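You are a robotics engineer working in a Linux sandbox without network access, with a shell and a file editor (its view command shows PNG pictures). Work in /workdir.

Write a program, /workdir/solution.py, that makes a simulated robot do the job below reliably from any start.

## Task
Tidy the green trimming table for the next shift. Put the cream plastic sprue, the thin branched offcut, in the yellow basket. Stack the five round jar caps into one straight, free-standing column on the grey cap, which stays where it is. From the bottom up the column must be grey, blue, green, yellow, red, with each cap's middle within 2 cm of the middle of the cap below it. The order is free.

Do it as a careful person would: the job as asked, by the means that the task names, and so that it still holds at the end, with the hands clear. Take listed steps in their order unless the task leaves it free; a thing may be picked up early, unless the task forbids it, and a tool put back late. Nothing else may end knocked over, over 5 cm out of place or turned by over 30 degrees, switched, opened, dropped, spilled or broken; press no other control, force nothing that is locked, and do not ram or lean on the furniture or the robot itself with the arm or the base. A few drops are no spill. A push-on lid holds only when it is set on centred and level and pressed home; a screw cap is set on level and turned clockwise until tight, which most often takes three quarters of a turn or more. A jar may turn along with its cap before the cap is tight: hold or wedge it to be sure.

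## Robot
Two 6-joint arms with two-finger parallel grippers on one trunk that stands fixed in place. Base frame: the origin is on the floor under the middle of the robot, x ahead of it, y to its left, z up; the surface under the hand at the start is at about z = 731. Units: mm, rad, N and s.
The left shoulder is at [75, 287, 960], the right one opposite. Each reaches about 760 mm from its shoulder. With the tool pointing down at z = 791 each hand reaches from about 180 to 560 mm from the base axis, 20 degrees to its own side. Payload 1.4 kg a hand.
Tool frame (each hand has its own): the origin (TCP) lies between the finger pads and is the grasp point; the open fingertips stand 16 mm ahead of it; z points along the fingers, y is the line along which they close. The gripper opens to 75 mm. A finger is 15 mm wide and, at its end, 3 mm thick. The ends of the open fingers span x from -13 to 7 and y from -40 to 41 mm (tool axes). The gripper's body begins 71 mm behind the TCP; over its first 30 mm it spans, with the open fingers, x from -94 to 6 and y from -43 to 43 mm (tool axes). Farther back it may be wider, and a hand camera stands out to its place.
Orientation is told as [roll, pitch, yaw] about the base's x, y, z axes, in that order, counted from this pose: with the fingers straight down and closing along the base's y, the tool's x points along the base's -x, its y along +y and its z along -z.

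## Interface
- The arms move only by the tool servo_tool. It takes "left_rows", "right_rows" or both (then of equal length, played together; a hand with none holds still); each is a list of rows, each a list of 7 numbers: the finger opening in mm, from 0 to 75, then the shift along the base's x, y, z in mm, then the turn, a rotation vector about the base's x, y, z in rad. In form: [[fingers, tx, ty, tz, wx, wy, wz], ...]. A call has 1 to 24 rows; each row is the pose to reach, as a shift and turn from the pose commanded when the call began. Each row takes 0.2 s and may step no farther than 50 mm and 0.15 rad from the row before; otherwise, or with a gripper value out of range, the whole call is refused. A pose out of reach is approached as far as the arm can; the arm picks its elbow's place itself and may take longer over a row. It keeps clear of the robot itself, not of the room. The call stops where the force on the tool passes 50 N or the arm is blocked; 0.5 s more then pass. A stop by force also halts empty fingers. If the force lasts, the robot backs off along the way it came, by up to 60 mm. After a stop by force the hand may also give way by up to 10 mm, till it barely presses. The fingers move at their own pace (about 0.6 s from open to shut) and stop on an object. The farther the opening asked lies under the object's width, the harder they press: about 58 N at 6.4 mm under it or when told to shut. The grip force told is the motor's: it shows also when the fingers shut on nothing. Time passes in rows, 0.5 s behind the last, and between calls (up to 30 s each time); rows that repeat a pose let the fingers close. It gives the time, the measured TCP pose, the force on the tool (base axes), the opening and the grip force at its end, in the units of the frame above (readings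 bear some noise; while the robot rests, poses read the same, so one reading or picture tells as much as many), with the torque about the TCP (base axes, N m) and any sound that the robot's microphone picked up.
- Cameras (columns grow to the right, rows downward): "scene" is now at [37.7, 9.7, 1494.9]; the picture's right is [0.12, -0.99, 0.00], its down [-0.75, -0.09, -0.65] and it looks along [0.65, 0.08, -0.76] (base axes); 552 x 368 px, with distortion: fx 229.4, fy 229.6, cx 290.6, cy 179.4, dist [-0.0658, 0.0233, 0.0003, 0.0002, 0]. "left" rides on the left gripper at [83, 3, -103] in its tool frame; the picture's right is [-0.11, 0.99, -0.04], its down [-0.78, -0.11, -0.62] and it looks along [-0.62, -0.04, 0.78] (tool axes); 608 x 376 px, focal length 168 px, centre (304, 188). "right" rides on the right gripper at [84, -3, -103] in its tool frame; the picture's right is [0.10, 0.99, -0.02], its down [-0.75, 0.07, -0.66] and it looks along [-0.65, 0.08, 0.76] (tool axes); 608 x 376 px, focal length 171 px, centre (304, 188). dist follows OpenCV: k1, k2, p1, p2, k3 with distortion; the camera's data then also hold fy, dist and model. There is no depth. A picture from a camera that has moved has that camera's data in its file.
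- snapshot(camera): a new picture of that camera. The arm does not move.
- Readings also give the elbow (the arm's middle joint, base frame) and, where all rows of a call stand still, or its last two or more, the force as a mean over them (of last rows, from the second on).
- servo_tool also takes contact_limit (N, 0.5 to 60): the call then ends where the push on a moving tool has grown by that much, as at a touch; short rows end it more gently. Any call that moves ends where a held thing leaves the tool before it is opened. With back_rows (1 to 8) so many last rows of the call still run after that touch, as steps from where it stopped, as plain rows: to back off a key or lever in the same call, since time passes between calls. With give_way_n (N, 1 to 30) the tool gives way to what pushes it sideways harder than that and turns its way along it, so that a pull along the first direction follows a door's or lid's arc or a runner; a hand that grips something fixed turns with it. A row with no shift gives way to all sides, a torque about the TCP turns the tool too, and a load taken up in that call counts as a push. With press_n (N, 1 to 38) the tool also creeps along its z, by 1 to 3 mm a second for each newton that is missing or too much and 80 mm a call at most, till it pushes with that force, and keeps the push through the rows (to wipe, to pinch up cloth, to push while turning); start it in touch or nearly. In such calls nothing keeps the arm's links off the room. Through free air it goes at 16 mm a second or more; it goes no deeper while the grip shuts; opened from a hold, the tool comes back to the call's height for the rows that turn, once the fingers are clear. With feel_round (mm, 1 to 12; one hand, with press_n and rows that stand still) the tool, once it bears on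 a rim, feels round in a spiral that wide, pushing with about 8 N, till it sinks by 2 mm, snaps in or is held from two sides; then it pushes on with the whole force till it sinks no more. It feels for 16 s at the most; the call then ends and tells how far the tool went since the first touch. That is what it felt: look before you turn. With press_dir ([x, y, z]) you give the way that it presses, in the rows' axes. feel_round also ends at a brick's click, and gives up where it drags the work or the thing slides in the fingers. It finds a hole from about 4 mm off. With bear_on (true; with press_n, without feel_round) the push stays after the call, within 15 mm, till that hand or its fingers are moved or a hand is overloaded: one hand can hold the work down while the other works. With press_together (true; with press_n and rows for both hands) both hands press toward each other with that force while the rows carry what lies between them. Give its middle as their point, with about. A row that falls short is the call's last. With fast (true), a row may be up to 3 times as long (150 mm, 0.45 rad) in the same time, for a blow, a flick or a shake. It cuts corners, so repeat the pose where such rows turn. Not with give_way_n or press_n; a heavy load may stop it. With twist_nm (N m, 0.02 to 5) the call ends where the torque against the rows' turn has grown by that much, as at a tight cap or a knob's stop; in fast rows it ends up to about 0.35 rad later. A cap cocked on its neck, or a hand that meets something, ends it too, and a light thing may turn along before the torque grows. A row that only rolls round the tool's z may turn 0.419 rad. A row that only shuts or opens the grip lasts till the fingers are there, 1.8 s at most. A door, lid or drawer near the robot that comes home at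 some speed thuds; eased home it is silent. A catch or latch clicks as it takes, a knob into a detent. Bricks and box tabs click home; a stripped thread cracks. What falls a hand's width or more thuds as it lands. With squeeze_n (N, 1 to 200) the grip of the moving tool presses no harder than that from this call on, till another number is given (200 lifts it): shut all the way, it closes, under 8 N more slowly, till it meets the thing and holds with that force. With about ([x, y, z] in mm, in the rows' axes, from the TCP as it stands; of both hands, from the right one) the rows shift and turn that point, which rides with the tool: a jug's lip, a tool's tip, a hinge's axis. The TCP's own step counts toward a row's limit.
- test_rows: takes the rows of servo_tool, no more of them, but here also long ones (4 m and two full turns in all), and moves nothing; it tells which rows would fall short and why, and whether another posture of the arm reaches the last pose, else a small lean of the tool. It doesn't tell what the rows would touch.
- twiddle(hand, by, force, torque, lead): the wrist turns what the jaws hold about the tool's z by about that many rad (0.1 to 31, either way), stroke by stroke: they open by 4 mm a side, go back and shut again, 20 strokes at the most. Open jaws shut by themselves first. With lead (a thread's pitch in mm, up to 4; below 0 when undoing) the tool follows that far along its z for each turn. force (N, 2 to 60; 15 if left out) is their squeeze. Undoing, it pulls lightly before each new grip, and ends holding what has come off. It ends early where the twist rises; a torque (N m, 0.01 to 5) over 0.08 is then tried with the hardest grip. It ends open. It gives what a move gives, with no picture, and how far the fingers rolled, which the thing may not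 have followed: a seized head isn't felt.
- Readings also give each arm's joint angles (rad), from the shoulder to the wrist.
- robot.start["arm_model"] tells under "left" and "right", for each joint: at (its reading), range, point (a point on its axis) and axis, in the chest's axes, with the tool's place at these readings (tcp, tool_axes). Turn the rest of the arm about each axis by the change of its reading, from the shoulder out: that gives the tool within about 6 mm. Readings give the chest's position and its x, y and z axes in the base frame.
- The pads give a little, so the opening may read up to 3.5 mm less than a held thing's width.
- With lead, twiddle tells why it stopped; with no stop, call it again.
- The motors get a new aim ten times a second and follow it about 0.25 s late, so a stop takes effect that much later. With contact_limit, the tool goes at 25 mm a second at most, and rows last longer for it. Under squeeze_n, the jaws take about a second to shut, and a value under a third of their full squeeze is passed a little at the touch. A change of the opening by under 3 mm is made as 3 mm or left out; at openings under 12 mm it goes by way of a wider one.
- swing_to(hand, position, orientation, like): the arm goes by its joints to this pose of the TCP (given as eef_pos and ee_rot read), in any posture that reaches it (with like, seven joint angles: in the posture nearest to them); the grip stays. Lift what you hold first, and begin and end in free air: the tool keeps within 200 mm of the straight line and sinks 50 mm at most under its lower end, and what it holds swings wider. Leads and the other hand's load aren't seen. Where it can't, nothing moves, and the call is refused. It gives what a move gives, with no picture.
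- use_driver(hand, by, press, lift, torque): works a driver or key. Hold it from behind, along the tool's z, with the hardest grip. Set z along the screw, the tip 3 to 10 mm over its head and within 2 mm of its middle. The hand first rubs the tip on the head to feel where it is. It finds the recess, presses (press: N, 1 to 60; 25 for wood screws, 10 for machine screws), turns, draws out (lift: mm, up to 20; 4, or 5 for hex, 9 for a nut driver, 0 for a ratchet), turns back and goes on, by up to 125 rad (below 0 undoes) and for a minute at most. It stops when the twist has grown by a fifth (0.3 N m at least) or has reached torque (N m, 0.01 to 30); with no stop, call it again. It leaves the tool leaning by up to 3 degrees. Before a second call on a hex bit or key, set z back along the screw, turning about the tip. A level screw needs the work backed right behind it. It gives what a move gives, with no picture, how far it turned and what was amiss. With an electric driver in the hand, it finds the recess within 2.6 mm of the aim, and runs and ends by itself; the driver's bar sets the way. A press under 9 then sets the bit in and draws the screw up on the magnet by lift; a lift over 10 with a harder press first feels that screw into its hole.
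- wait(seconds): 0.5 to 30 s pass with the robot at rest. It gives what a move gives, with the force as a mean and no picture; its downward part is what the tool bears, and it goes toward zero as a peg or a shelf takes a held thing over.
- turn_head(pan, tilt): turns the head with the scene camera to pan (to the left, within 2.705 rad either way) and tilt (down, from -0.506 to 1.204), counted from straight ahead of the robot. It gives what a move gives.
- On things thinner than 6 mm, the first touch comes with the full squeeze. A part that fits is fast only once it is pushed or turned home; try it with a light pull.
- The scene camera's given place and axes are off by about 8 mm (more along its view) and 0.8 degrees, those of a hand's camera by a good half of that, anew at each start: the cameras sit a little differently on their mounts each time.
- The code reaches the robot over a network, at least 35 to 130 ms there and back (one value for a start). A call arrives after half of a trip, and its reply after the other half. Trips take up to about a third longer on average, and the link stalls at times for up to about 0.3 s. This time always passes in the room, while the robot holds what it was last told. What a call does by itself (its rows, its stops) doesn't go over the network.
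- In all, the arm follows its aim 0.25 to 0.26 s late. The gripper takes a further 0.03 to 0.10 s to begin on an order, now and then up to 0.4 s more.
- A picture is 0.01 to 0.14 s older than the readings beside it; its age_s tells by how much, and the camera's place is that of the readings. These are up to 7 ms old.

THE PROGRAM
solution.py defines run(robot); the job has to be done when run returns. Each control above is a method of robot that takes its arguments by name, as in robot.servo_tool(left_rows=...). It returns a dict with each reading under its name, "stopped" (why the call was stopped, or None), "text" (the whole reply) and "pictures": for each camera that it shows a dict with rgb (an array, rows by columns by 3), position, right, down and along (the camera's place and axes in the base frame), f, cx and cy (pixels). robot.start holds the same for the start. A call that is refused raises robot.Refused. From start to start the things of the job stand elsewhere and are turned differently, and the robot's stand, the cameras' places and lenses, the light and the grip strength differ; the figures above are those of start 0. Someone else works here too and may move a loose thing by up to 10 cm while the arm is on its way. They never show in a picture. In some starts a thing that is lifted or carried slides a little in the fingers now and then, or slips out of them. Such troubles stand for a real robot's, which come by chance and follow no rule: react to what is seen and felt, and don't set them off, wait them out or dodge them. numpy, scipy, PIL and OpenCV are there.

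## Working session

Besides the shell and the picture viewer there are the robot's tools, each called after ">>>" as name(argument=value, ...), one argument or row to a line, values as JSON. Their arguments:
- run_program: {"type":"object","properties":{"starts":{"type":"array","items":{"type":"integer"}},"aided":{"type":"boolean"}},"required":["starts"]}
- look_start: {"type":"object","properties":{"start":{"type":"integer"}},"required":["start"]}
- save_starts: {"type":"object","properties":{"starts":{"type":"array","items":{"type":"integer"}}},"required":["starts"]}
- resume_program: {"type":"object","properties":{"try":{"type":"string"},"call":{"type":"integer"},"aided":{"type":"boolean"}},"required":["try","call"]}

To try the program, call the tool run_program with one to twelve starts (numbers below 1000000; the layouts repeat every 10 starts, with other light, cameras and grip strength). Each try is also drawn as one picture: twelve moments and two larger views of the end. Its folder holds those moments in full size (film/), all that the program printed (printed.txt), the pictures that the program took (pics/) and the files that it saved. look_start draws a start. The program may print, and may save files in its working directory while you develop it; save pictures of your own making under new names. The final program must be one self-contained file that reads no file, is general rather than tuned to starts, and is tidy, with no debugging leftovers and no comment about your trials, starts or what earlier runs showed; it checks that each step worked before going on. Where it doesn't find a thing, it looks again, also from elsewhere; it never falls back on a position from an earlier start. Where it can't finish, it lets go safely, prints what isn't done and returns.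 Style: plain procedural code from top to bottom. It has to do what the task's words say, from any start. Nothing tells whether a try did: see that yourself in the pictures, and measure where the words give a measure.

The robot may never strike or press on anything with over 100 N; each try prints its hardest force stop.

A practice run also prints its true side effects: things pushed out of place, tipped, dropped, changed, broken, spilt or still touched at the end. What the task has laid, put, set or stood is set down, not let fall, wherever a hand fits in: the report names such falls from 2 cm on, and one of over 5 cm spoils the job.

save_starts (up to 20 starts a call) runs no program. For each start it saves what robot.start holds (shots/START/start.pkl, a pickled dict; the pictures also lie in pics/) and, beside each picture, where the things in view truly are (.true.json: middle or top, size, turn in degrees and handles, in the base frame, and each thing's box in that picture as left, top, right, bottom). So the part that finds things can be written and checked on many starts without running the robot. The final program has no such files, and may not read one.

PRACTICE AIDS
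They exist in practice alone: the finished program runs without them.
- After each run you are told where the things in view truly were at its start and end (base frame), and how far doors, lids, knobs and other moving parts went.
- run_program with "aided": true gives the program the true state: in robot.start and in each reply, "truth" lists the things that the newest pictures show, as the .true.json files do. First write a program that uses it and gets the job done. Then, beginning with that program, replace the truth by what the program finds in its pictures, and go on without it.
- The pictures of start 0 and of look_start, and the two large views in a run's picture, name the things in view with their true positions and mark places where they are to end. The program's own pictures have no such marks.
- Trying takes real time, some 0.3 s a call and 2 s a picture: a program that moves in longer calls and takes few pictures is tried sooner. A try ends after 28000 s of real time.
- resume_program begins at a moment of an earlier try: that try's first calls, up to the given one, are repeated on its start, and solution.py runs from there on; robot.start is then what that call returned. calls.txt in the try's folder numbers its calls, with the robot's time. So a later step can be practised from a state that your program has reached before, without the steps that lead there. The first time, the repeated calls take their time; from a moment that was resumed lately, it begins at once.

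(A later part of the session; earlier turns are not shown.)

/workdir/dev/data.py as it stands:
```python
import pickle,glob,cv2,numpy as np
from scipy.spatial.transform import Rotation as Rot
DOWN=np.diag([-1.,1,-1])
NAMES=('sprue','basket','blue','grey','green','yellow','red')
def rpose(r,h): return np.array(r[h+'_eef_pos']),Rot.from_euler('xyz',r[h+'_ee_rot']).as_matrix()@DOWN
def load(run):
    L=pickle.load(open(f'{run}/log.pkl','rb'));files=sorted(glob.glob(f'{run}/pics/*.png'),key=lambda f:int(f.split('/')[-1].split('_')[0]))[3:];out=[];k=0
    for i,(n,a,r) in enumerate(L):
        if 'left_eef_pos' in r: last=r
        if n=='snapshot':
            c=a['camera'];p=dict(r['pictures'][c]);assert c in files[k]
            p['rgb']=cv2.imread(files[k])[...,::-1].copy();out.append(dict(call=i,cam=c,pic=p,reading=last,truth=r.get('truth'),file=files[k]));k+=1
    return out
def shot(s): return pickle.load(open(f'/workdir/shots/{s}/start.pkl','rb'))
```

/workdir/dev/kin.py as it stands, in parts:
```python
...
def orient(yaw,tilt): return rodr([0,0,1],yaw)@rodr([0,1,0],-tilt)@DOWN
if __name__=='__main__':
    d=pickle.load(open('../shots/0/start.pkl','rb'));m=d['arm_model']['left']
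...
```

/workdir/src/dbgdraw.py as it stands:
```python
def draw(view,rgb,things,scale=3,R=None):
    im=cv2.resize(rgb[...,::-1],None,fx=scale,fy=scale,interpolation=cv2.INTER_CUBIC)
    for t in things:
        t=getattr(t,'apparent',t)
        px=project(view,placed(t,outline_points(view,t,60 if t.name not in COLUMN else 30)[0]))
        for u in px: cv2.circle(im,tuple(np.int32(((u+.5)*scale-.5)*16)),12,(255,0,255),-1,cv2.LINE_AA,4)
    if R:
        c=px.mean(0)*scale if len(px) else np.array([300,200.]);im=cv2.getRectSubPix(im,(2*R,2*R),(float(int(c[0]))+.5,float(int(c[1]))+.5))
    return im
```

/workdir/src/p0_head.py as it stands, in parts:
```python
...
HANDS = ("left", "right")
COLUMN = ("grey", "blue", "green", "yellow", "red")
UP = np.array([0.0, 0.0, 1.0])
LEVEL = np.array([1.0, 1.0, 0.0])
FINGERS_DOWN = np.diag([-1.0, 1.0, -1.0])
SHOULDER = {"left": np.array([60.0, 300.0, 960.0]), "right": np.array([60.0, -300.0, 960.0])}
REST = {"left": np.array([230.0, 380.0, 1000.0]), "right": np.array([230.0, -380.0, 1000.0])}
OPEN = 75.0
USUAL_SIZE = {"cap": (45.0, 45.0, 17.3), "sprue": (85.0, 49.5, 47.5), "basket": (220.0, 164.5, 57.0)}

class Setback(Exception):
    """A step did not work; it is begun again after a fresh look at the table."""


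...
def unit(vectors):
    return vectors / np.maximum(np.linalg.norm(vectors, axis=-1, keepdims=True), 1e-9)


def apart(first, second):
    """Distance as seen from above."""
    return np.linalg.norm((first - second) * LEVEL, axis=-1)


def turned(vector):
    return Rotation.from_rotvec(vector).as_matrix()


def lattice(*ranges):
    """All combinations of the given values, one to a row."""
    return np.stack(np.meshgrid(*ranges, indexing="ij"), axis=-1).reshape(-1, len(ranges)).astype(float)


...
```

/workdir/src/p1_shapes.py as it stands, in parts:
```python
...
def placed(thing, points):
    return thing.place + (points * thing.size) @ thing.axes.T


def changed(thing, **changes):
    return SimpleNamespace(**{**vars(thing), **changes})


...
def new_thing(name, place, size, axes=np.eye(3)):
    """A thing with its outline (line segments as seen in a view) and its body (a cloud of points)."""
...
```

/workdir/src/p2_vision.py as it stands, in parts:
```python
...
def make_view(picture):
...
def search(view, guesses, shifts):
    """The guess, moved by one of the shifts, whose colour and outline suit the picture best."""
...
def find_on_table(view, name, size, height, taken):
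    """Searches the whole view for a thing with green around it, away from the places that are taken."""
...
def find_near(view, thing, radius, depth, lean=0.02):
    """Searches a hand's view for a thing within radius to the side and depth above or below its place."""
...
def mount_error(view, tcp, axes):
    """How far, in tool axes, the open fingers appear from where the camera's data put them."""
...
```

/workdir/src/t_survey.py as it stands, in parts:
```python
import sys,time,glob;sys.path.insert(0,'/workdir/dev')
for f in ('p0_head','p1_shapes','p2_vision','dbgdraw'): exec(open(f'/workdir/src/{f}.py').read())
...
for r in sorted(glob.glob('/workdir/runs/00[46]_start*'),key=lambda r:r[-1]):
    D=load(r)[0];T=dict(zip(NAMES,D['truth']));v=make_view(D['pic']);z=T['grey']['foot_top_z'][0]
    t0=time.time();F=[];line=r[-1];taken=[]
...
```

```bash
cd /workdir/src; cat > p3_plan.py <<'EOF'

# Reach and room

def tool_axes(yaw, tilt):
    """Fingers down and closing level, with their tips tilted outward in the direction yaw."""
    yaw, tilt = np.broadcast_arrays(yaw, tilt)
    turns = Rotation.from_euler("ZY", np.stack([yaw.ravel(), -tilt.ravel()], axis=-1)).as_matrix()
    return turns.reshape(yaw.shape + (3, 3)) @ FINGERS_DOWN


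def bearing(hand, point):
    offset = point - SHOULDER[hand]
    return np.arctan2(offset[..., 1], offset[..., 0])


def reach_margin(job, hand, place, axes):
    """Roughly how many mm a tool pose lies within the arm's length and joint ranges."""
    axes = axes @ job.lean[hand].T
    wrist = place + axes @ [-44.0, 0.0, -166.3] - SHOULDER[hand]
    outward = unit(wrist * LEVEL)
    pitch = np.arctan2(np.sum(axes[..., 2] * outward, -1), -axes[..., 2, 2])
    ahead, above = apart(wrist, 0) - 20 - 74 * np.sin(pitch), wrist[..., 2] + 74 * np.cos(pitch)
    span = np.hypot(ahead, above)
    bend = np.arccos(np.clip((span ** 2 + 252.2 ** 2 - 264 ** 2) / (2 * span * 252.2), -1, 1))
    wrist_pitch = np.pi / 2 - pitch + np.arctan2(above, ahead) - bend - 0.24
    across = outward * np.cos(pitch)[..., None] + UP * np.sin(pitch)[..., None]
    roll = np.arccos(np.clip(-np.sum(axes[..., 0] * across, -1), -1, 1))
    return np.minimum.reduce([512 - span, ahead - 110, 150 * (1.5 - abs(wrist_pitch)), 150 * (1.9 - roll)])


def hand_points(opening, load=None):
    """Points on the fingers, the gripper's body, its camera and its load, in tool axes."""
    depths = [-71, -62, -52, -40, -20, 0, 16]
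    z, back, outer, side = lattice(np.linspace(-71, 16, 12), np.linspace(0, 1, 4), [0, 1], [-1, 1]).T
    x = 6 - back * np.interp(z, depths, [100, 100, 70, 54, 35, 22, 11])
    y = side * (opening / 2 + outer * np.interp(z, depths, [36, 36, 27, 19, 11, 6, 3]))
    body = lattice([-44, 6], np.linspace(-50, 50, 7), [-71, -90, -110])
    camera = lattice(np.linspace(0, 104, 9), [-14, 0, 14], [-98, -124])
    return np.concatenate([np.stack([x, y, z], axis=-1), body, camera] + ([placed(load, load.body)] if load else []))


def expected(job, hand, name):
    """A surveyed thing, moved to where this hand's readings will have it."""
    return changed(job.things[name], place=job.things[name].place + job.offset.get(hand, 0))


def obstacles(job, hand, without=()):
    """The surveyed things as a cloud of points that also fills the space beneath them."""
    things = [expected(job, hand, name) for name in job.things if name not in without]
    points = np.concatenate([placed(thing, thing.body) for thing in things] + [np.zeros((1, 3))])
    return cKDTree(np.concatenate([points - drop * UP for drop in range(0, 70, 12)]))


def room(cloud, places, axes, points):
    """For each tool pose, the smallest gap between the tool's points and the cloud, up to 30 mm."""
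    moved = places[..., None, :] + points @ np.swapaxes(axes, -1, -2)
    return np.minimum(cloud.query(moved, distance_upper_bound=30)[0].min(-1), 30)


def grip_point(thing, axes):
    """Where the TCP must be to take the sprue by its stalk or a cap by its wall."""
    height, back = (0.63 * thing.size[2], 0) if thing.name == "sprue" else (20, 9)
    return thing.place + height * UP - back * axes[..., 2] * LEVEL


def grip_options(job, hand, thing, cloud):
    """For each tilt, the best tool axes at a thing and their merit, which is -inf out of reach."""
    yaws = np.radians(np.arange(-70, 71, 10))
    axes = tool_axes(bearing(hand, thing.place) + yaws, TILTS[:, None])
    places = grip_point(thing, axes)
    reach = np.minimum(reach_margin(job, hand, places, axes), reach_margin(job, hand, places + 60 * UP, axes))
    gap = room(cloud, places, axes, hand_points(grip_of(thing).opening))
    merit = np.where(reach > 0, 0.7 * np.minimum(reach, 20) + 2 * np.minimum(gap, 18) - 8 * abs(yaws), -np.inf)
    return axes[np.arange(len(TILTS)), merit.argmax(1)], merit.max(1)


def plan_carry(job, name, goals):
    """The hand, and its axes at both ends, that best bring a thing level to one of the goals; None if none can."""
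    best = None
    for hand in HANDS:
        thing = expected(job, hand, name)
        pick_axes, pick_merit = grip_options(job, hand, thing, obstacles(job, hand, [name]))
        cloud = obstacles(job, hand, [name, COLUMN[job.built - 1]])
        for goal in goals + job.offset.get(hand, 0):
            put_axes, put_merit = grip_options(job, hand, changed(thing, place=goal), cloud)
            merit = pick_merit + put_merit - 25 * abs(TILTS - BEST_TILT)
            if merit.max() > (best.merit if best else -np.inf):
                tilt = merit.argmax()
                best = SimpleNamespace(hand=hand, goal=goal, pick=pick_axes[tilt], put=put_axes[tilt], merit=merit[tilt])
    return best


def plan_drop(job, hand, basket):
    """The tool pose that sets the held sprue lowest in the basket with the most room and reach to spare."""
    x, y, yaw, tilt = lattice(np.linspace(-0.3, 0.3, 21), np.linspace(-0.26, 0.26, 15),
                              np.radians([-20, -10, 0, 10, 20]), np.radians(np.arange(12, 59, 3))).T
    spots = placed(basket, np.stack([x, y, np.full(len(x), 0.06)], axis=-1))
    axes = tool_axes(bearing(hand, spots) + yaw, tilt)
    sprue = placed(job.load, job.load.body) @ np.swapaxes(axes, -1, -2)
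    places = spots - sprue[..., 2].min(1)[:, None] * UP
    fall = np.maximum(basket.place[2] + 28 - (places + axes @ HAND_CAMERA)[:, 2], 0)
    places += fall[:, None] * UP
    fall += (axes @ job.load.place)[:, 2] - sprue[..., 2].min(1)
    reach = np.minimum(reach_margin(job, hand, places, axes), reach_margin(job, hand, places + 70 * UP, axes))
    merit = 0.8 * np.minimum(reach, 15) - 0.5 * fall - 6 * abs(yaw)
    cloud, points, best = obstacles(job, hand), hand_points(SPRUE_GRIP.release, job.load), None
    options = np.flatnonzero(reach > 0)
    if len(options) == 0:
        raise Setback("the basket is out of reach")
    gap = np.concatenate([room(cloud, places[some], axes[some], points) for some in np.array_split(options, 20)])
    best = (merit[options] + np.minimum(gap, 22)).argmax()
    note("drop", "gap", gap[best], "reach", reach[options[best]], "fall", fall[options[best]], "tilt", np.degrees(tilt[options[best]]), "yaw", np.degrees(yaw[options[best]]), len(options)) #DBG
    if gap[best] < 6:
        raise Setback("no place in the basket is within reach")
    return places[options[best]], axes[options[best]]

EOF
cat > p4_motion.py <<'EOF'

# Motion

def read_pose(job, hand):
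    turn = Rotation.from_euler("xyz", job.reading[hand + "_ee_rot"]).as_matrix()
    return np.array(job.reading[hand + "_eef_pos"], float), turn @ FINGERS_DOWN


def pose(job, hand):
    """The tool's place and axes, with the lean that its camera has shown."""
    place, axes = read_pose(job, hand)
    return place, axes @ job.lean[hand]


def move(job, hand, place, axes=None, step=28.0):
    """Commands a straight move that begins and ends gently."""
    start, start_axes = job.aim[hand]
    end_axes = start_axes if axes is None else axes @ job.lean[hand].T
    change = np.r_[place - start, Rotation.from_matrix(end_axes @ start_axes.T).as_rotvec()]
    rows_needed = max(np.linalg.norm(change[:3]) / step, np.linalg.norm(change[3:]) / 0.09)
    calls = int(rows_needed / 23) + 1
    shares = np.r_[(1 - np.cos(np.linspace(0, np.pi, int(rows_needed / calls) + 2)[1:])) / 2, 1] / calls
    rows = [[job.fingers[hand], *(share * change).tolist()] for share in shares]
    for _ in range(calls):
        job.reading = job.robot.servo_tool(**{hand + "_rows": rows})
        if job.reading["stopped"]:
            job.aim[hand] = read_pose(job, hand)
            raise Setback(f"the {hand} hand was stopped: {job.reading['stopped']}")
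    job.aim[hand] = (place, end_axes)


def rise(job, hand, height):
    move(job, hand, job.aim[hand][0] + height * UP, step=10.0)


def travel(job, hand, place, axes):
    """Moves to a pose, as low as the things on the way allow."""
    start, start_axes = job.aim[hand][0], pose(job, hand)[1]
    turn = Rotation.from_matrix(axes @ start_axes.T).as_rotvec()
    places, turns = np.linspace(start, place, 50), turned(np.linspace(0 * turn, turn, 50)) @ start_axes
    cloud, points, lift = obstacles(job, hand), hand_points(job.reading[hand + "_opening"], job.load), 0
    while room(cloud, places + lift * UP, turns, points).min() < 20:
        lift += 6
    if lift:
        note("lift", lift) #DBG
        rise(job, hand, lift)
        move(job, hand, place + lift * UP, axes)
    move(job, hand, place, axes)


def lower(job, hand, place, overshoot=0.0):
    """Goes down onto a place, and up to overshoot below it, until something bears the hand.

    The arm is soft, so a touch shows as a command that sinks while the tool does not.
    Returns the height above the place at which the tool stopped.
    """
    track, pushed = [], 0.0
    while True:
        aim, here = job.aim[hand][0], pose(job, hand)[0]
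        height = here[2] - place[2]
        track.append((aim[2], height))
        pushed = max(level for level, earlier in track if earlier < height + 1.5) - aim[2]
        note("   lower", place - here, "lag", here[2] - aim[2], "pushed", pushed) #DBG
        if pushed > 6 + np.clip(height, 0, 14) or here[2] - aim[2] > 28:
            rise(job, hand, 0.6 * pushed)
            return height
        if height < 1 - overshoot:
            return height
        sideways = (0.7 if pushed < 2 else 0.0) * (place - here) * LEVEL
        move(job, hand, aim + sideways - np.clip(0.4 * (height - 8), 2.5, 15) * UP, step=6.0)


def set_fingers(job, hand, opening, **squeeze):
    job.fingers[hand] = opening
    job.reading = job.robot.servo_tool(**{hand + "_rows": [[opening, 0, 0, 0, 0, 0, 0]] * 4}, **squeeze)


def rest(job, hand):
    """Takes a hand out of the head camera's way."""
    if np.linalg.norm(job.aim[hand][0] - REST[hand]) > 1:
        job.fingers[hand] = OPEN
        travel(job, hand, REST[hand], tool_axes(bearing(hand, REST[hand]), 0.0))

EOF
cat > p5_look.py <<'EOF'

# Looking

def hand_view(job, hand):
    """A hand's picture, corrected for the camera's seat on the gripper and for the tool's lean."""
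    picture = job.robot.snapshot(camera=hand)["pictures"][hand]
    view = make_view(picture)
    view.rgb = picture["rgb"] #DBG
    view.tcp, axes = read_pose(job, hand)
    if job.fingers[hand] == OPEN and len(job.mount[hand]) < 5:
        error = mount_error(view, view.tcp, axes)
        note("mount", error, view.q * 100) #DBG
        job.mount[hand] += [] if error is None else [error]
    seat = axes @ np.median(job.mount[hand] or [np.zeros(3)], axis=0)
    lean = axes @ job.lean[hand] @ axes.T
    return changed(view, eye=view.tcp + lean @ (view.eye - seat - view.tcp), axes=view.axes @ lean.T)


def head_view(job, pan, tilt):
    job.reading = job.robot.turn_head(pan=pan, tilt=tilt)
    picture = job.robot.snapshot(camera="scene")["pictures"]["scene"]
    return changed(make_view(picture), rgb=picture["rgb"]) #DBG
    return make_view(picture)


def sight(job, hand, view, thing, radius, depth):
    """Measures a thing in a hand's view. A cap lies level, so it also shows how the tool leans."""
    found = find_near(view, thing, radius, depth, lean=0.02 if hand in job.offset else 0.05)
    note("sight", thing.name, found.place, "off", found.place - thing.place, "lean", np.degrees(found.lean @ pose(job, hand)[1]), "q", found.quality * 100); keep(view, [found]) #DBG
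    if found.quality < (0.3 if thing.name in COLUMN else 0.18):
        raise Setback(f"the {hand} hand does not see the {thing.name} thing where it was")
    if thing.name in COLUMN:
        job.lean[hand] = job.lean[hand] @ turned(found.lean @ pose(job, hand)[1])
    return found


def survey(job, needed):
    """Finds the things that lie open on the table, looking in other ways while a needed one is missing."""
    for hand in HANDS:
        rest(job, hand)
    names = ["basket", *COLUMN[job.built - 1:]] + ([] if job.sprue_stowed else ["sprue"])
    things = {}
    for pan, tilt in HEAD_LOOKS:
        view = head_view(job, pan, tilt)
        for name in names:
            if name not in things:
                level = job.built - 1 if name == COLUMN[job.built - 1] else 0
                taken = [things[cap].place for cap in COLUMN if cap in things]
                thing = find_on_table(view, name, USUAL_SIZE.get(name, job.cap_size), job.table + level * job.cap_size[2], taken)
                note("survey", name, thing.place, thing.size[0], "q", thing.quality * 100) #DBG
                if thing.quality > (0.24 if name == "sprue" else 0.41):
                    things[name] = changed(thing, size=job.cap_size) if name in COLUMN else thing
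        if all(name in things for name in needed):
            job.things = things
            return
    raise Setback("not found: " + ", ".join(name for name in needed if name not in things))


def calibrate(job, hand):
    """Looks at a cap from ever closer, to learn the table's height and how this hand's readings are off."""
    name = min((name for name in COLUMN[job.built:] if name in job.things),
               key=lambda name: abs(apart(job.things[name].place, SHOULDER[hand]) - 500) + 200 * (name == "green"))
    cap = job.things[name]
    options = tool_axes(bearing(hand, cap.place), TILTS)
    reach = reach_margin(job, hand, cap.place + 150 * UP, options)
    axes = options[(np.minimum(reach, 20) - 25 * abs(TILTS - BEST_TILT)).argmax()]
    for height, radius, depth in ((150, 85, 70), (85, 20, 20), (55, 8, 8)):
        move(job, hand, cap.place + height * UP, axes)
        cap = sight(job, hand, hand_view(job, hand), cap, radius, depth)
    if not job.offset:
        job.table = cap.place[2]
    rise(job, hand, 70)
    job.things = {}
    survey(job, [name])
    job.offset[hand] = cap.place - job.things[name].place
    note("offset", hand, job.offset[hand], "lean", np.degrees(Rotation.from_matrix(job.lean[hand]).as_rotvec())) #DBG

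EOF
cat > p6_job.py <<'EOF'

# Handling

def grip_of(thing):
    return SPRUE_GRIP if thing.name == "sprue" else CAP_GRIP


def in_tool_axes(job, hand, thing):
    place, axes = pose(job, hand)
    return changed(thing, place=(thing.place - place) @ axes, axes=axes.T @ thing.axes)


def check_hold(job, hand):
    least, most = grip_of(job.load).widths
    note("hold", job.reading[hand + "_opening"]) #DBG
    if not least < job.reading[hand + "_opening"] < most:
        name, job.load = job.load.name, None
        raise Setback(f"the {name} thing is not in the fingers")


def measure_load(job, hand, view):
    """Finds how the held thing now sits in the fingers."""
    check_hold(job, hand)
    place, axes = pose(job, hand)
    guess = changed(job.load, place=place + axes @ job.load.place, axes=axes @ job.load.axes)
    found = find_near(view, guess, 8, 8, lean=0.05)
    back = turned(-found.lean)
    found = changed(found, place=place + back @ (found.place - place), axes=back @ found.axes)
    note("load", in_tool_axes(job, hand, found).place, "off", found.place - guess.place, "up", np.degrees(found.axes[:2, 2]), "q", found.quality * 100); keep(view, [found]) #DBG
    if found.quality > 0.3:
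        job.load = in_tool_axes(job, hand, found)


def approach(job, hand, name, axes):
    """Brings the hand over a surveyed thing and returns that thing as measured from there."""
    thing = expected(job, hand, name)
    travel(job, hand, grip_point(thing, axes) + 65 * UP, axes)
    thing = sight(job, hand, hand_view(job, hand), thing, 30, 16)
    move(job, hand, grip_point(thing, axes) + 38 * UP, axes)
    return sight(job, hand, hand_view(job, hand), thing, 10, 8)


def pick_up(job, hand, thing):
    grip, axes = grip_of(thing), pose(job, hand)[1]
    set_fingers(job, hand, grip.opening)
    if lower(job, hand, grip_point(thing, axes)) > 7:
        raise Setback(f"something is in the way at the {thing.name} thing")
    set_fingers(job, hand, 0.0, squeeze_n=grip.force)
    job.load, job.taken_from = in_tool_axes(job, hand, thing), (hand, *pose(job, hand))
    note("picked", job.load.place) #DBG
    job.load.place[1] = 0
    check_hold(job, hand)
    job.things.pop(thing.name, None)
    rise(job, hand, 32)
    check_hold(job, hand)


def let_go(job, hand, height):
    set_fingers(job, hand, grip_of(job.load).release)
    job.load = None
    rise(job, hand, height)


def set_down(job, hand, place, axes):
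    """Sets the held thing on the table, with the TCP at a given place."""
    travel(job, hand, place + 35 * UP, axes)
    lower(job, hand, place, overshoot=15)
    let_go(job, hand, 50)


def set_on_column(job, hand, base, axes):
    """Sets the held cap on the column's top cap; returns both as they were then seen."""
    def seat():
        return base.place + base.size[2] * UP - axes @ job.load.place

    stand_off = 48 * UP + 10 * unit(-axes[:, 0] * LEVEL)
    travel(job, hand, seat() + stand_off + 8 * UP, axes)
    check_hold(job, hand)
    base = sight(job, hand, hand_view(job, hand), base, 25, 12)
    move(job, hand, seat() + stand_off, axes)
    view = hand_view(job, hand)
    measure_load(job, hand, view)
    base = sight(job, hand, view, base, 8, 4)
    cap = changed(job.load, place=base.place + base.size[2] * UP, axes=np.eye(3))
    if lower(job, hand, seat(), overshoot=6) > 10:
        raise Setback("something is in the way at the column")
    let_go(job, hand, 45)
    return base, sight(job, hand, hand_view(job, hand), cap, 20, 4)


def stack_cap(job):
    """Puts the next cap on the column, and seats it anew while it is off the middle."""
    top, name = COLUMN[job.built - 1:job.built + 1]
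    survey(job, [top, name])
    plan = plan_carry(job, name, job.things[top].place[None] + job.cap_size[2] * UP)
    if plan is None:
        return bring_nearer(job, name)
    hand = plan.hand
    note("plan", name, hand, "tilt", np.degrees(np.arccos(-plan.pick[2, 2])), plan.merit) #DBG
    if hand not in job.offset:
        return calibrate(job, hand)
    cap, base = approach(job, hand, name, plan.pick), expected(job, hand, top)
    for tolerance in (6, 8, 12):
        pick_up(job, hand, cap)
        base, cap = set_on_column(job, hand, base, plan.put)
        note("seated", cap.place - base.place) #DBG
        if apart(cap.place, base.place) < tolerance:
            break
    job.things[name] = changed(cap, place=cap.place - job.offset[hand])
    job.built += 1


def stow_sprue(job):
    """Sets the sprue down in the basket."""
    survey(job, ["sprue", "basket"])
    far = {hand: max(apart(expected(job, hand, "basket").place, SHOULDER[hand]) - 60,
                     apart(expected(job, hand, "sprue").place, SHOULDER[hand]) + 20) for hand in HANDS}
    hand = min(HANDS, key=far.get)
    if hand not in job.offset:
        return calibrate(job, hand)
    tilt = np.interp(far[hand], [500, 690], np.radians([15, 53]))
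    options, merit = grip_options(job, hand, expected(job, hand, "sprue"), obstacles(job, hand, ["sprue"]))
    axes = options[(merit - 25 * abs(TILTS - min(tilt, 0.72))).argmax()]
    note("sprue", hand, far, np.degrees(tilt), np.degrees(np.arccos(-axes[2, 2])), merit) #DBG
    pick_up(job, hand, approach(job, hand, "sprue", axes))

    basket = expected(job, hand, "basket")
    inward = unit((SHOULDER[hand] - basket.place) * LEVEL)
    lookout = basket.place + 120 * inward + (basket.size[2] + 75) * UP
    travel(job, hand, lookout, tool_axes(bearing(hand, lookout), tilt - 0.1))
    view = hand_view(job, hand)
    measure_load(job, hand, view)
    basket = sight(job, hand, view, basket, 30, 16)
    job.things["basket"] = changed(basket, place=basket.place - job.offset[hand])
    place, axes = plan_drop(job, hand, basket)
    move(job, hand, place + (basket.size[2] + 20) * UP, axes, step=15)
    if lower(job, hand, place, overshoot=8) > 18:
        raise Setback("something is in the way at the basket")
    check_hold(job, hand)
    let_go(job, hand, 90)
    keep(hand_view(job, hand), [basket]) #DBG
    job.sprue_stowed = True


def bring_nearer(job, name):
    raise Setback("relay")


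def recover(job):
    """Leaves both hands empty and above the things."""
    for hand in HANDS:
        if job.aim[hand][0][2] < job.table + 130:
            if not job.load:
                set_fingers(job, hand, max(job.fingers[hand], 20.0))
            rise(job, hand, 50)
    if job.load:
        set_down(job, *job.taken_from)


def run(robot):
    job = SimpleNamespace(
        robot=robot, reading=robot.start, fingers=dict.fromkeys(HANDS, OPEN), lean=dict.fromkeys(HANDS, np.eye(3)),
        mount={hand: [] for hand in HANDS}, offset={}, table=735.0, cap_size=np.array(USUAL_SIZE["cap"]),
        things={}, load=None, taken_from=None, sprue_stowed=False, built=1)
    job.aim = {hand: read_pose(job, hand) for hand in HANDS}
    setbacks = 0
    while job.built < len(COLUMN) and setbacks < 5:
        try:
            if job.sprue_stowed:
                stack_cap(job)
            else:
                stow_sprue(job)
        except Setback as setback:
            print(setback)
            note("SETBACK", setback) #DBG
            setbacks += 1
            recover(job)
    for hand in HANDS:
        rest(job, hand)
    head_view(job, *HEAD_LOOKS[0])
EOF
python - <<'EOF'
s=open('/workdir/src/p0_head.py').read()
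s=s.replace('''

class Setback''','''HAND_CAMERA = np.array([90.0, 0.0, -112.0])
HEAD_LOOKS = ((0.0, 1.0), (0.3, 0.9), (-0.3, 1.1))
TILTS, BEST_TILT = np.radians(np.arange(0, 47, 3)), np.radians(20)
CAP_GRIP = SimpleNamespace(opening=68.0, force=20, widths=(37, 52), release=OPEN)
SPRUE_GRIP = SimpleNamespace(opening=40.0, force=15, widths=(3.5, 12), release=26.0)


class Setback''')
open('/workdir/src/p0_head.py','w').write(s)
EOF
cat > zdebug.py <<'EOF'

import pickle as _pickle, traceback as _tb
class _Spy:
    def __init__(s,r): s._r=r; s.log=[('start',{},r.start)]; s.start=r.start; s.Refused=r.Refused
    def __getattr__(s,n):
        f=getattr(s._r,n)
        def g(**k):
            r=f(**k); q=dict(r); q['pictures']={c:{a:b for a,b in p.items() if a!='rgb'} for c,p in r.get('pictures',{}).items()}
            s.log.append((n,k,q)); return r
        return g
_run=run
def run(robot):
    global SPY
    SPY=spy=_Spy(robot)
    try: _run(spy)
    except Exception: print(_tb.format_exc())
    spy.log[0]=('start',{},{k:v for k,v in robot.start.items() if k!='pictures'})
    _pickle.dump(spy.log,open('log.pkl','wb'))
    open('notes.txt','w').write('\n'.join(_NOTES)+'\n')
    if _KEPT:
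        while len(_KEPT)%10: _KEPT.append(0*_KEPT[0])
        cv2.imwrite('fits.png',np.vstack([np.hstack(_KEPT[i:i+10]) for i in range(0,len(_KEPT),10)]))
_NOTES=[];_KEPT=[]
def note(*a):
    _NOTES.append(f'[{len(SPY.log)-1}] '+' '.join(str(np.round(np.float64(x),1).tolist()).replace(', ',' ') if isinstance(x,(np.ndarray,float,np.floating)) else str(x) for x in a))
def keep(view,things):
    t=things[0]
    im=draw(view,view.rgb,things,2,90) if t.name in COLUMN else cv2.resize(draw(view,view.rgb,things,1,90 if t.name=='sprue' else 150),(180,180),interpolation=cv2.INTER_AREA)
    cv2.putText(im,str(len(SPY.log)-1),(2,12),0,.45,(255,255,255));_KEPT.append(im)
EOF
cat > build.sh <<'EOF'
cd /workdir/src
if [ "$1" = final ]; then cat p?_*.py | grep -v '#DBG' > ../solution.py
else cat p?_*.py dbgdraw.py zdebug.py > ../solution.py; fi
python -m py_compile ../solution.py && wc -l ../solution.py; rm -rf ../__pycache__
EOF
sh build.sh
```

```text
808 ../solution.py
```

>>> run_program(
  starts=[10,12],
  aided=true,
)

```text
start 10: the program ran to its end; ended at 342 s after 214 calls; force stops 0; side effects: none; picture: runs/007_start10/film.png
truly, at the start (base frame, mm): sprue middle [558.0, -78.0, 754.0], turned 54.0 degrees; runner basket middle [734.0, 93.0, 760.0], turned -153.0 degrees; jar closure middle [644.0, 265.0, 739.0], turned -88.0 degrees; jar closure middle [485.0, 84.0, 739.0], turned 20.0 degrees; jar closure middle [404.0, -54.0, 739.0], turned 145.0 degrees; jar closure middle [294.0, -106.0, 739.0], turned 61.0 degrees; jar closure middle [408.0, -180.0, 739.0], turned -119.0 degrees
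truly, at the end (base frame, mm): sprue middle [574.0, -101.0, 754.0], turned 55.0 degrees; runner basket middle [734.0, 93.0, 760.0], turned -153.0 degrees; jar closure middle [644.0, 265.0, 739.0], turned -88.0 degrees; jar closure middle [485.0, 84.0, 739.0], turned 20.0 degrees; jar closure middle [404.0, -54.0, 739.0], turned 145.0 degrees; jar closure middle [294.0, -106.0, 739.0], turned 61.0 degrees; jar closure middle [408.0, -180.0, 739.0], turned -119.0 degrees; first piece clipboard middle [509.0, -571.0, 1031.0], turned -134.0 degrees
truly, parts that move: table two lamp switch turns from 0 (shut) to 90 (open) degrees: 0 at the start, 0 to 0 on the way, 0 at the end
no place in the basket is within reach
no place in the basket is within reach
no place in the basket is within reach
no place in the basket is within reach
no place in the basket is within reach

start 12: the program ran to its end; ended at 333 s after 211 calls; force stops 0; side effects: none; picture: runs/007_start12/film.png
truly, at the start (base frame, mm): sprue middle [579.0, -69.0, 794.0], turned -68.0 degrees; runner basket middle [791.0, 105.0, 797.0], turned 40.0 degrees; jar closure middle [584.0, 273.0, 779.0], turned -165.0 degrees; jar closure middle [508.0, 114.0, 779.0], turned 110.0 degrees; jar closure middle [453.0, 185.0, 779.0], turned -64.0 degrees; jar closure middle [267.0, -41.0, 779.0], turned -37.0 degrees; jar closure middle [417.0, -70.0, 779.0], turned 158.0 degrees
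truly, at the end (base frame, mm): sprue middle [589.0, -75.0, 794.0], turned -60.0 degrees; runner basket middle [791.0, 105.0, 797.0], turned 40.0 degrees; jar closure middle [584.0, 273.0, 779.0], turned -165.0 degrees; jar closure middle [508.0, 114.0, 779.0], turned 110.0 degrees; jar closure middle [453.0, 185.0, 779.0], turned -64.0 degrees; jar closure middle [267.0, -41.0, 779.0], turned -37.0 degrees; jar closure middle [417.0, -70.0, 779.0], turned 158.0 degrees; table two lamp switch middle [420.0, -571.0, 832.0], turned to 0.0 degrees (shut 0.0, open 90.0); first piece clipboard middle [529.0, -503.0, 1082.0], turned -131.0 degrees
truly, parts that move: table two lamp switch turns from 0 (shut) to 90 (open) degrees: 0 at the start, 0 to 0 on the way, 0 at the end
no place in the basket is within reach
no place in the basket is within reach
no place in the basket is within reach
no place in the basket is within reach
no place in the basket is within reach
```

```bash
cd /workdir/runs; grep -v survey 007_start10/notes.txt | head -42; grep drop 007_start1?/notes.txt
```

```text
[6] mount [-3.4 -3.7 -3.5] 73.5
[6] sight yellow [297.0 -86.7 729.9] off [16.4 4.8 -5.1] lean [-1.2 -0.9 0.5] q 81.3
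[8] mount [-3.6 -3.9 -3.3] 81.4
[8] sight yellow [300.8 -90.4 730.1] off [3.8 -3.7 0.1] lean [-0.5 -1.7 0.2] q 79.7
[10] mount [-3.8 -3.9 -3.5] 83.5
[10] sight yellow [300.9 -91.9 730.6] off [0.1 -1.5 0.6] lean [0.3 -1.1 -0.1] q 78.1
[14] offset left [18.9 0.2 0.0] lean [-1.5 -3.6 0.6]
[16] sprue left {'left': np.float64(639.0477174184253), 'right': np.float64(713.1736802731847)} 42.8 42.0 [-inf -inf -inf -inf -inf -inf -inf -inf -inf -inf -inf -inf -inf 44.0 50.0 50.0]
[18] mount [-3.5 -4.0 -2.7] 83.3
[18] sight sprue [564.2 -72.7 721.8] off [3.0 -12.7 -8.8] lean [0.3 -0.1 -0.2] q 60.1
[20] mount [-3.7 -4.1 -2.7] 76.8
[20] sight sprue [563.2 -73.6 723.3] off [-1.0 -0.9 1.5] lean [0.5 0.1 -0.5] q 52.2
[21]    lower [-0.6 -2.4 -41.9] lag 5.4 pushed 0.0
[22]    lower [-0.7 -1.1 -29.6] lag 6.7 pushed 0.0
[23]    lower [-0.7 0.5 -20.1] lag 5.8 pushed 0.0
[24]    lower [-3.1 1.9 -19.2] lag 9.8 pushed 4.9
[25]    lower [-2.0 1.6 -13.3] lag 8.4 pushed 0.0
[26]    lower [0.2 0.2 -6.9] lag 4.5 pushed 0.0
[27]    lower [-0.2 0.3 -7.0] lag 7.1 pushed 2.5
[28]    lower [-1.6 1.0 -7.6] lag 10.2 pushed 5.0
[29]    lower [-0.9 0.5 -4.4] lag 9.5 pushed 0.0
[30]    lower [-0.8 0.5 -2.5] lag 10.1 pushed 0.0
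[31]    lower [0.7 -0.9 2.2] lag 7.9 pushed 0.0
[32] picked [14.8 -0.5 18.5]
[32] hold 7.3
[33] hold 7.3
[33] lift 12
[37] hold 7.3
[37] load [15.9 -0.1 18.6] off [-0.8 0.1 -0.7] up [6.4 -2.4] q 42.9
[37] sight basket [737.6 98.2 722.6] off [4.3 -13.8 -8.1] lean [0.4 0.3 -0.3] q 47.3
[37] drop gap 2.9 reach 24.9 fall 0.1 tilt 51.0 yaw 0.0 1447
[37] SETBACK no place in the basket is within reach
[37] lift 6
[40]    lower [0.1 -1.4 -40.2] lag 5.2 pushed 0.0
[41]    lower [-0.3 -0.3 -27.7] lag 5.6 pushed 0.0
[42]    lower [-1.4 0.6 -20.9] lag 6.7 pushed 0.0
[43]    lower [-1.5 1.7 -17.8] lag 8.7 pushed 0.0
[44]    lower [-1.3 1.5 -16.2] lag 11.0 pushed 0.0
[45]    lower [1.8 -0.8 -8.1] lag 6.2 pushed 0.0
[46]    lower [2.4 -1.6 -4.9] lag 5.5 pushed 0.0
[47]    lower [0.2 0.2 -1.2] lag 4.3 pushed 0.0
[48]    lower [0.3 0.1 -0.5] lag 6.1 pushed 2.5
007_start10/notes.txt:[37] drop gap 2.9 reach 24.9 fall 0.1 tilt 51.0 yaw 0.0 1447
007_start10/notes.txt:[75] drop gap 3.1 reach 19.9 fall 0.5 tilt 51.0 yaw 0.0 1429
007_start10/notes.txt:[114] drop gap 3.1 reach 19.6 fall -0.8 tilt 51.0 yaw 0.0 1404
007_start10/notes.txt:[155] drop gap 3.2 reach 14.5 fall -0.4 tilt 51.0 yaw 0.0 1388
007_start10/notes.txt:[193] drop gap 2.9 reach 19.1 fall -1.6 tilt 51.0 yaw 0.0 1401
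007_start12/notes.txt:[36] drop gap 1.8 reach 15.7 fall 11.7 tilt 57.0 yaw 0.0 46
007_start12/notes.txt:[75] drop gap 1.1 reach 16.1 fall 15.8 tilt 57.0 yaw 0.0 47
007_start12/notes.txt:[112] drop gap 1.8 reach 15.7 fall 13.9 tilt 57.0 yaw 0.0 45
007_start12/notes.txt:[149] drop gap 1.5 reach 15.4 fall 14.6 tilt 57.0 yaw 0.0 44
007_start12/notes.txt:[189] drop gap 1.1 reach 15.9 fall 17.5 tilt 57.0 yaw 0.0 47
```

```bash
cd /workdir/src; python - <<'EOF'
s=open('p3_plan.py').read()
s=s[:s.index('def plan_drop')]+'''def plan_drop(job, hand, sprue, basket):
    """The tool pose that brings the held sprue lowest into the basket with the most room and reach to spare."""
    yaw, tilt = lattice(np.radians([-24, -12, -6, 0, 6, 12, 24]), np.radians(np.arange(10, 71, 2))).T
    axes = tool_axes(bearing(hand, basket.place) + yaw, tilt)
    limbs = placed(sprue, sprue.body) @ np.swapaxes(axes, 1, 2)
    landed = 7 - limbs[..., 2].min(1)
    lowest = np.maximum(landed, 30 - (axes @ HAND_CAMERA)[:, 2])
    spread = (limbs @ basket.axes)[..., :2]

    x, y, lift, turn = lattice(np.arange(-75, 76, 5), np.arange(-50, 51, 5), [0, 8, 16], np.arange(len(axes))).T
    turn, spots = turn.astype(int), np.stack([x, y], axis=-1)
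    places = basket.place + spots @ basket.axes.T[:2] + (lowest[turn] + lift)[:, None] * UP
    extent = np.maximum(spots + spread.max(1)[turn], -spots - spread.min(1)[turn]) + 3
    inside = ((BASKET_NECK[0] * basket.size)[:2] - extent).min(1)
    fall = (places - basket.place + (axes @ placed(sprue, 0.2 * UP))[turn])[:, 2] - 0.2 * sprue.size[2] - 3
    reach = np.minimum(*(reach_margin(job, hand, places + height * UP, axes[turn]) for height in (0, 65)))
    merit = 14 * np.log(np.clip(inside, 1, 30)) + 4 * np.log(np.clip(reach, 1, 20)) - 0.3 * fall - 5 * abs(yaw[turn])
    options = np.flatnonzero((reach > 0) & (inside > 5) & (fall < 42))
    options = options[np.argsort(-merit[options])][:6000]
    gap = room(obstacles(job, hand, ["sprue"]), places[options], axes[turn[options]], hand_points(SPRUE_GRIP.release))
    if not np.any(gap > 7):
        return None
    best = options[np.where(gap > 7, merit[options] + 14 * np.log(np.clip(gap, 1, 22)), -np.inf).argmax()]
    note("drop", "gap", gap[options == best][0], "inside", inside[best], "reach", reach[best], "fall", fall[best], "air", (lowest - landed)[turn[best]] + lift[best], "tilt", np.degrees(tilt[turn[best]]), "yaw", np.degrees(yaw[turn[best]]), np.flatnonzero(options == best)[0], len(options)) #DBG
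    return places[best], axes[turn[best]]

'''
open('p3_plan.py','w').write(s)
EOF
cat > t_plan.py <<'EOF'
import sys,time,glob,json;sys.path.insert(0,'/workdir/dev')
for f in sorted(glob.glob('/workdir/src/p?_*.py')): exec(open(f).read())
from data import *
def note(*a): print(*[np.round(x).astype(int) if isinstance(x,(np.ndarray,float,np.floating)) else x for x in a],end=' ')
def mkjob(s,lean):
    r=glob.glob(f'/workdir/runs/00[46]_start{s}')[0]
    T=dict(zip(NAMES,load(r)[0]['truth']))
    job=SimpleNamespace(lean=dict.fromkeys(HANDS,turned(np.radians([0,lean,0]))),offset={},built=1,load=None,cap_size=np.array(USUAL_SIZE['cap']))
    job.things={n:new_thing(n,np.r_[t['centre'][:2],t['foot_top_z'][0]],t['size'],turned(UP*np.radians(t['yaw']))) for n,t in T.items()}
    job.table=job.things['grey'].place[2]
    return job
if __name__=='__main__':
  for s in range(10):
    for lean in (-4,0):
        job=mkjob(s,lean)
        far = {hand: max(apart(expected(job, hand, "basket").place, SHOULDER[hand]) - 50,apart(expected(job, hand, "sprue").place, SHOULDER[hand]) + 20) for hand in HANDS}
        hand=min(HANDS,key=far.get);sp=job.things['sprue']
        options, merit = grip_options(job, hand, sp, obstacles(job, hand, ["sprue"]))
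        axes = options[(merit - 25 * abs(TILTS - .7)).argmax()]
        held=changed(sp,place=(sp.place-grip_point(sp,axes))@axes,axes=axes.T@sp.axes)
        t0=time.time();note(s,lean,hand,far[hand],'pick',np.degrees(np.arccos(-axes[2,2])),max(merit.max(),-99.));plan_drop(job,hand,held,job.things['basket']);print(round(time.time()-t0,1))
EOF
python t_plan.py
```

```text
0 -4 left 655 pick 45 50 drop gap 21 inside 30 reach 23 fall 31 air 23 tilt 64 yaw 24 1132 6000 1.7
0 0 left 655 pick 42 50 drop gap 21 inside 33 reach 19 fall 24 air 17 tilt 58 yaw -24 1588 6000 1.9
1 -4 left 665 pick 39 50 drop gap 21 inside 30 reach 18 fall 26 air 17 tilt 60 yaw 6 98 6000 1.0
1 0 left 665 pick 39 50 drop gap 23 inside 29 reach 18 fall 24 air 16 tilt 56 yaw 6 534 6000 1.0
2 -4 left 707 pick 45 41 drop gap 22 inside 24 reach 7 fall 39 air 22 tilt 68 yaw 0 0 444 0.4
2 0 left 707 pick 45 50 drop gap 23 inside 29 reach 12 fall 39 air 22 tilt 68 yaw 0 0 1461 0.5
3 -4 right 648 pick 39 50 drop gap 20 inside 32 reach 20 fall 21 air 8 tilt 56 yaw 12 473 6000 1.4
3 0 right 648 pick 39 50 drop gap 21 inside 29 reach 20 fall 18 air 8 tilt 52 yaw 12 920 6000 1.4
4 -4 left 683 pick 0 -99 drop gap 22 inside 35 reach 22 fall 41 air 6 tilt 64 yaw 6 250 6000 1.3
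4 0 left 683 pick 42 37 drop gap 21 inside 28 reach 18 fall 29 air 15 tilt 60 yaw 0 107 6000 1.5
5 -4 left 537 pick 39 50 drop gap 23 inside 30 reach 153 fall 6 air 0 tilt 32 yaw 6 475 6000 1.6
5 0 left 537 pick 39 50 drop gap 23 inside 30 reach 170 fall 6 air 0 tilt 32 yaw 6 455 6000 1.6
6 -4 left 668 pick 39 50 drop gap 22 inside 38 reach 19 fall 37 air 22 tilt 60 yaw 6 1521 6000 1.3
6 0 left 668 pick 39 50 drop gap 22 inside 36 reach 20 fall 31 air 18 tilt 58 yaw 12 2513 6000 1.4
7 -4 right 650 pick 39 50 drop gap 22 inside 27 reach 29 fall 24 air 11 tilt 58 yaw 0 397 6000 1.1
7 0 right 650 pick 39 50 drop gap 21 inside 29 reach 22 fall 17 air 8 tilt 52 yaw -6 222 6000 1.2
8 -4 left 655 pick 45 47 drop gap 24 inside 30 reach 20 fall 3 air 0 tilt 48 yaw 0 0 6000 1.8
8 0 left 655 pick 42 50 drop gap 24 inside 32 reach 23 fall 4 air 0 tilt 46 yaw 0 0 6000 1.8
9 -4 right 658 pick 39 50 drop gap 23 inside 33 reach 16 fall 27 air 11 tilt 62 yaw -6 63 6000 1.3
9 0 right 658 pick 39 50 drop gap 23 inside 32 reach 17 fall 22 air 7 tilt 60 yaw -6 203 6000 1.5
```

```bash
cd /workdir/src; python - <<'EOF'
s=open('p3_plan.py').read()
s=s.replace('(0.63 * thing.size[2], 0)','(0.87 * thing.size[2], 5)')
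s=s.replace('''hand_points(grip_of(thing).opening))
''','''hand_points(grip_of(thing).opening))
    reach = np.minimum(reach, (places + axes @ HAND_CAMERA)[..., 2] - thing.place[2] - 30)
''')
s=s.replace('- 0.3 * fall - 5 * abs(yaw[turn])','- 0.022 * fall ** 2 - 8 * abs(yaw[turn])')
open('p3_plan.py','w').write(s)
s=open('p0_head.py').read()
s=s.replace('np.arange(0, 47, 3)','np.arange(0, 55, 2)')
open('p0_head.py','w').write(s)
EOF
sed -i 's/TILTS - .7)/TILTS - .85)/' t_plan.py; python t_plan.py
```

```text
0 -4 left 655 pick 46 50 drop gap 17 inside 31 reach 21 fall 13 air 8 tilt 58 yaw 12 304 6000 1.7
0 0 left 655 pick 46 50 drop gap 19 inside 28 reach 21 fall 12 air 8 tilt 54 yaw 12 810 6000 1.7
1 -4 left 665 pick 48 50 drop gap 21 inside 31 reach 18 fall 14 air 8 tilt 60 yaw 6 144 6000 0.9
1 0 left 665 pick 48 50 drop gap 22 inside 31 reach 21 fall 13 air 8 tilt 58 yaw 6 284 6000 0.9
2 -4 left 707 pick 48 50 drop gap 22 inside 29 reach 7 fall 29 air 14 tilt 68 yaw 0 33 1670 0.4
2 0 left 707 pick 48 50 drop gap 21 inside 29 reach 11 fall 24 air 10 tilt 66 yaw -6 38 3914 0.5
3 -4 right 648 pick 44 50 drop gap 18 inside 35 reach 22 fall 10 air 0 tilt 56 yaw 6 60 6000 1.2
3 0 right 648 pick 44 50 drop gap 19 inside 32 reach 22 fall 7 air 0 tilt 52 yaw 6 38 6000 1.3
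4 -4 left 683 pick 50 41 drop gap 18 inside 26 reach 14 fall 15 air 6 tilt 62 yaw 0 1 6000 1.2
4 0 left 683 pick 46 49 drop gap 16 inside 27 reach 18 fall 11 air 0 tilt 60 yaw 0 2 6000 1.4
5 -4 left 537 pick 46 50 drop gap 24 inside 30 reach 174 fall 6 air 0 tilt 38 yaw 0 142 6000 1.2
5 0 left 537 pick 46 50 drop gap 24 inside 30 reach 190 fall 6 air 0 tilt 38 yaw 0 148 6000 1.2
6 -4 left 668 pick 48 50 drop gap 20 inside 32 reach 14 fall 18 air 8 tilt 60 yaw 12 1350 6000 1.3
6 0 left 668 pick 48 50 drop gap 20 inside 31 reach 20 fall 16 air 8 tilt 58 yaw 12 1586 6000 1.4
7 -4 right 650 pick 46 50 drop gap 20 inside 28 reach 19 fall 7 air 0 tilt 56 yaw 0 23 6000 1.1
7 0 right 650 pick 46 50 drop gap 21 inside 27 reach 19 fall 5 air 0 tilt 52 yaw 0 43 6000 1.2
8 -4 left 655 pick 46 50 drop gap 29 inside 30 reach 20 fall 2 air 0 tilt 48 yaw 0 0 6000 1.5
8 0 left 655 pick 46 50 drop gap 29 inside 33 reach 22 fall 1 air 0 tilt 46 yaw 0 0 6000 1.6
9 -4 right 658 pick 46 50 drop gap 21 inside 33 reach 10 fall 12 air 1 tilt 60 yaw -6 80 6000 1.4
9 0 right 658 pick 46 50 drop gap 21 inside 33 reach 17 fall 9 air 0 tilt 58 yaw -6 50 6000 1.5
```

```bash
cd /workdir/src; python - <<'EOF'
s=open('p6_job.py').read()
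s=s.replace('tilt = np.interp(far[hand], [500, 690], np.radians([15, 53]))','tilt = np.interp(far[hand], [480, 650], np.radians([25, 50]))')
s=s.replace('min(tilt, 0.72)','tilt').replace('tilt - 0.1','tilt - 0.05').replace('SHOULDER[hand]) - 60','SHOULDER[hand]) - 45')
s=s.replace('grip_point(thing, axes) + 65 * UP, axes)','grip_point(thing, axes) + 40 * UP - 25 * axes[:, 2], axes)')
s=s.replace('''    place, axes = plan_drop(job, hand, basket)
    move(job, hand, place + (basket.size[2] + 20) * UP, axes, step=15)
    if lower(job, hand, place, overshoot=8) > 18:''','''    drop = plan_drop(job, hand, job.load, basket)
    if drop is None:
        raise Setback("no place in the basket is within reach")
    place, axes = drop
    travel(job, hand, place + (basket.size[2] + 20) * UP, axes)
    if lower(job, hand, place, overshoot=5) > 15:''')
s=s.replace(', np.degrees(np.arccos(-axes[2, 2])), merit)',', np.degrees(np.arccos(-axes[2, 2])))').replace('hand, far,','hand, far[hand],')
open('p6_job.py','w').write(s)
EOF
sh build.sh
cat > /workdir/src/rep.py <<'EOF'
import sys,re,glob,numpy as np
for r in sys.argv[1:]:
    L=[l for l in open(r+'/notes.txt').read().split('\n') if not re.search(r'\] (survey|mount|hold)',l)]
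    for i,l in enumerate(L):
        if ' lower' in l and ' lower' in L[i+1]: continue
        print(l)
EOF
```

```text
814 ../solution.py
```

>>> run_program(
  starts=[10,12],
  aided=true,
)

```text
start 10: the program ran to its end; ended at 357 s after 266 calls; force stops 0; side effects: none; picture: runs/008_start10/film.png
truly, at the start (base frame, mm): sprue middle [558.0, -78.0, 754.0], turned 54.0 degrees; runner basket middle [734.0, 93.0, 760.0], turned -153.0 degrees; jar closure middle [644.0, 265.0, 739.0], turned -88.0 degrees; jar closure middle [485.0, 84.0, 739.0], turned 20.0 degrees; jar closure middle [404.0, -54.0, 739.0], turned 145.0 degrees; jar closure middle [294.0, -106.0, 739.0], turned 61.0 degrees; jar closure middle [408.0, -180.0, 739.0], turned -119.0 degrees
truly, at the end (base frame, mm): sprue middle [707.0, 88.0, 756.0], turned 49.0 degrees; runner basket middle [734.0, 93.0, 760.0], turned -153.0 degrees; jar closure middle [493.0, 81.0, 756.0], turned -112.0 degrees; jar closure middle [486.0, 84.0, 739.0], turned 20.0 degrees; jar closure middle [499.0, 80.0, 774.0], turned 165.0 degrees; jar closure middle [503.0, 81.0, 791.0], turned 94.0 degrees; jar closure middle [502.0, 80.0, 808.0], turned -95.0 degrees; first piece clipboard middle [509.0, -571.0, 1031.0], turned -134.0 degrees
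truly, parts that move: table two lamp switch turns from 0 (shut) to 90 (open) degrees: 0 at the start, 0 to 0 on the way, 0 at the end

start 12: the program ran to its end; ended at 338 s after 264 calls; force stops 0; side effects: none; picture: runs/008_start12/film.png
truly, at the start (base frame, mm): sprue middle [579.0, -69.0, 794.0], turned -68.0 degrees; runner basket middle [791.0, 105.0, 797.0], turned 40.0 degrees; jar closure middle [584.0, 273.0, 779.0], turned -165.0 degrees; jar closure middle [508.0, 114.0, 779.0], turned 110.0 degrees; jar closure middle [453.0, 185.0, 779.0], turned -64.0 degrees; jar closure middle [267.0, -41.0, 779.0], turned -37.0 degrees; jar closure middle [417.0, -70.0, 779.0], turned 158.0 degrees
truly, at the end (base frame, mm): sprue middle [752.0, 88.0, 797.0], turned -46.0 degrees; runner basket middle [791.0, 105.0, 797.0], turned 40.0 degrees; jar closure middle [516.0, 109.0, 797.0], turned 175.0 degrees; jar closure middle [508.0, 113.0, 779.0], turned 110.0 degrees; jar closure middle [514.0, 97.0, 815.0], turned -69.0 degrees; jar closure middle [523.0, 94.0, 833.0], turned -6.0 degrees; jar closure middle [522.0, 94.0, 851.0], turned -180.0 degrees; table two lamp switch middle [420.0, -571.0, 832.0], turned to 0.0 degrees (shut 0.0, open 90.0); first piece clipboard middle [529.0, -503.0, 1082.0], turned -131.0 degrees
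truly, parts that move: table two lamp switch turns from 0 (shut) to 90 (open) degrees: 0 at the start, 0 to 0 on the way, 0 at the end
```

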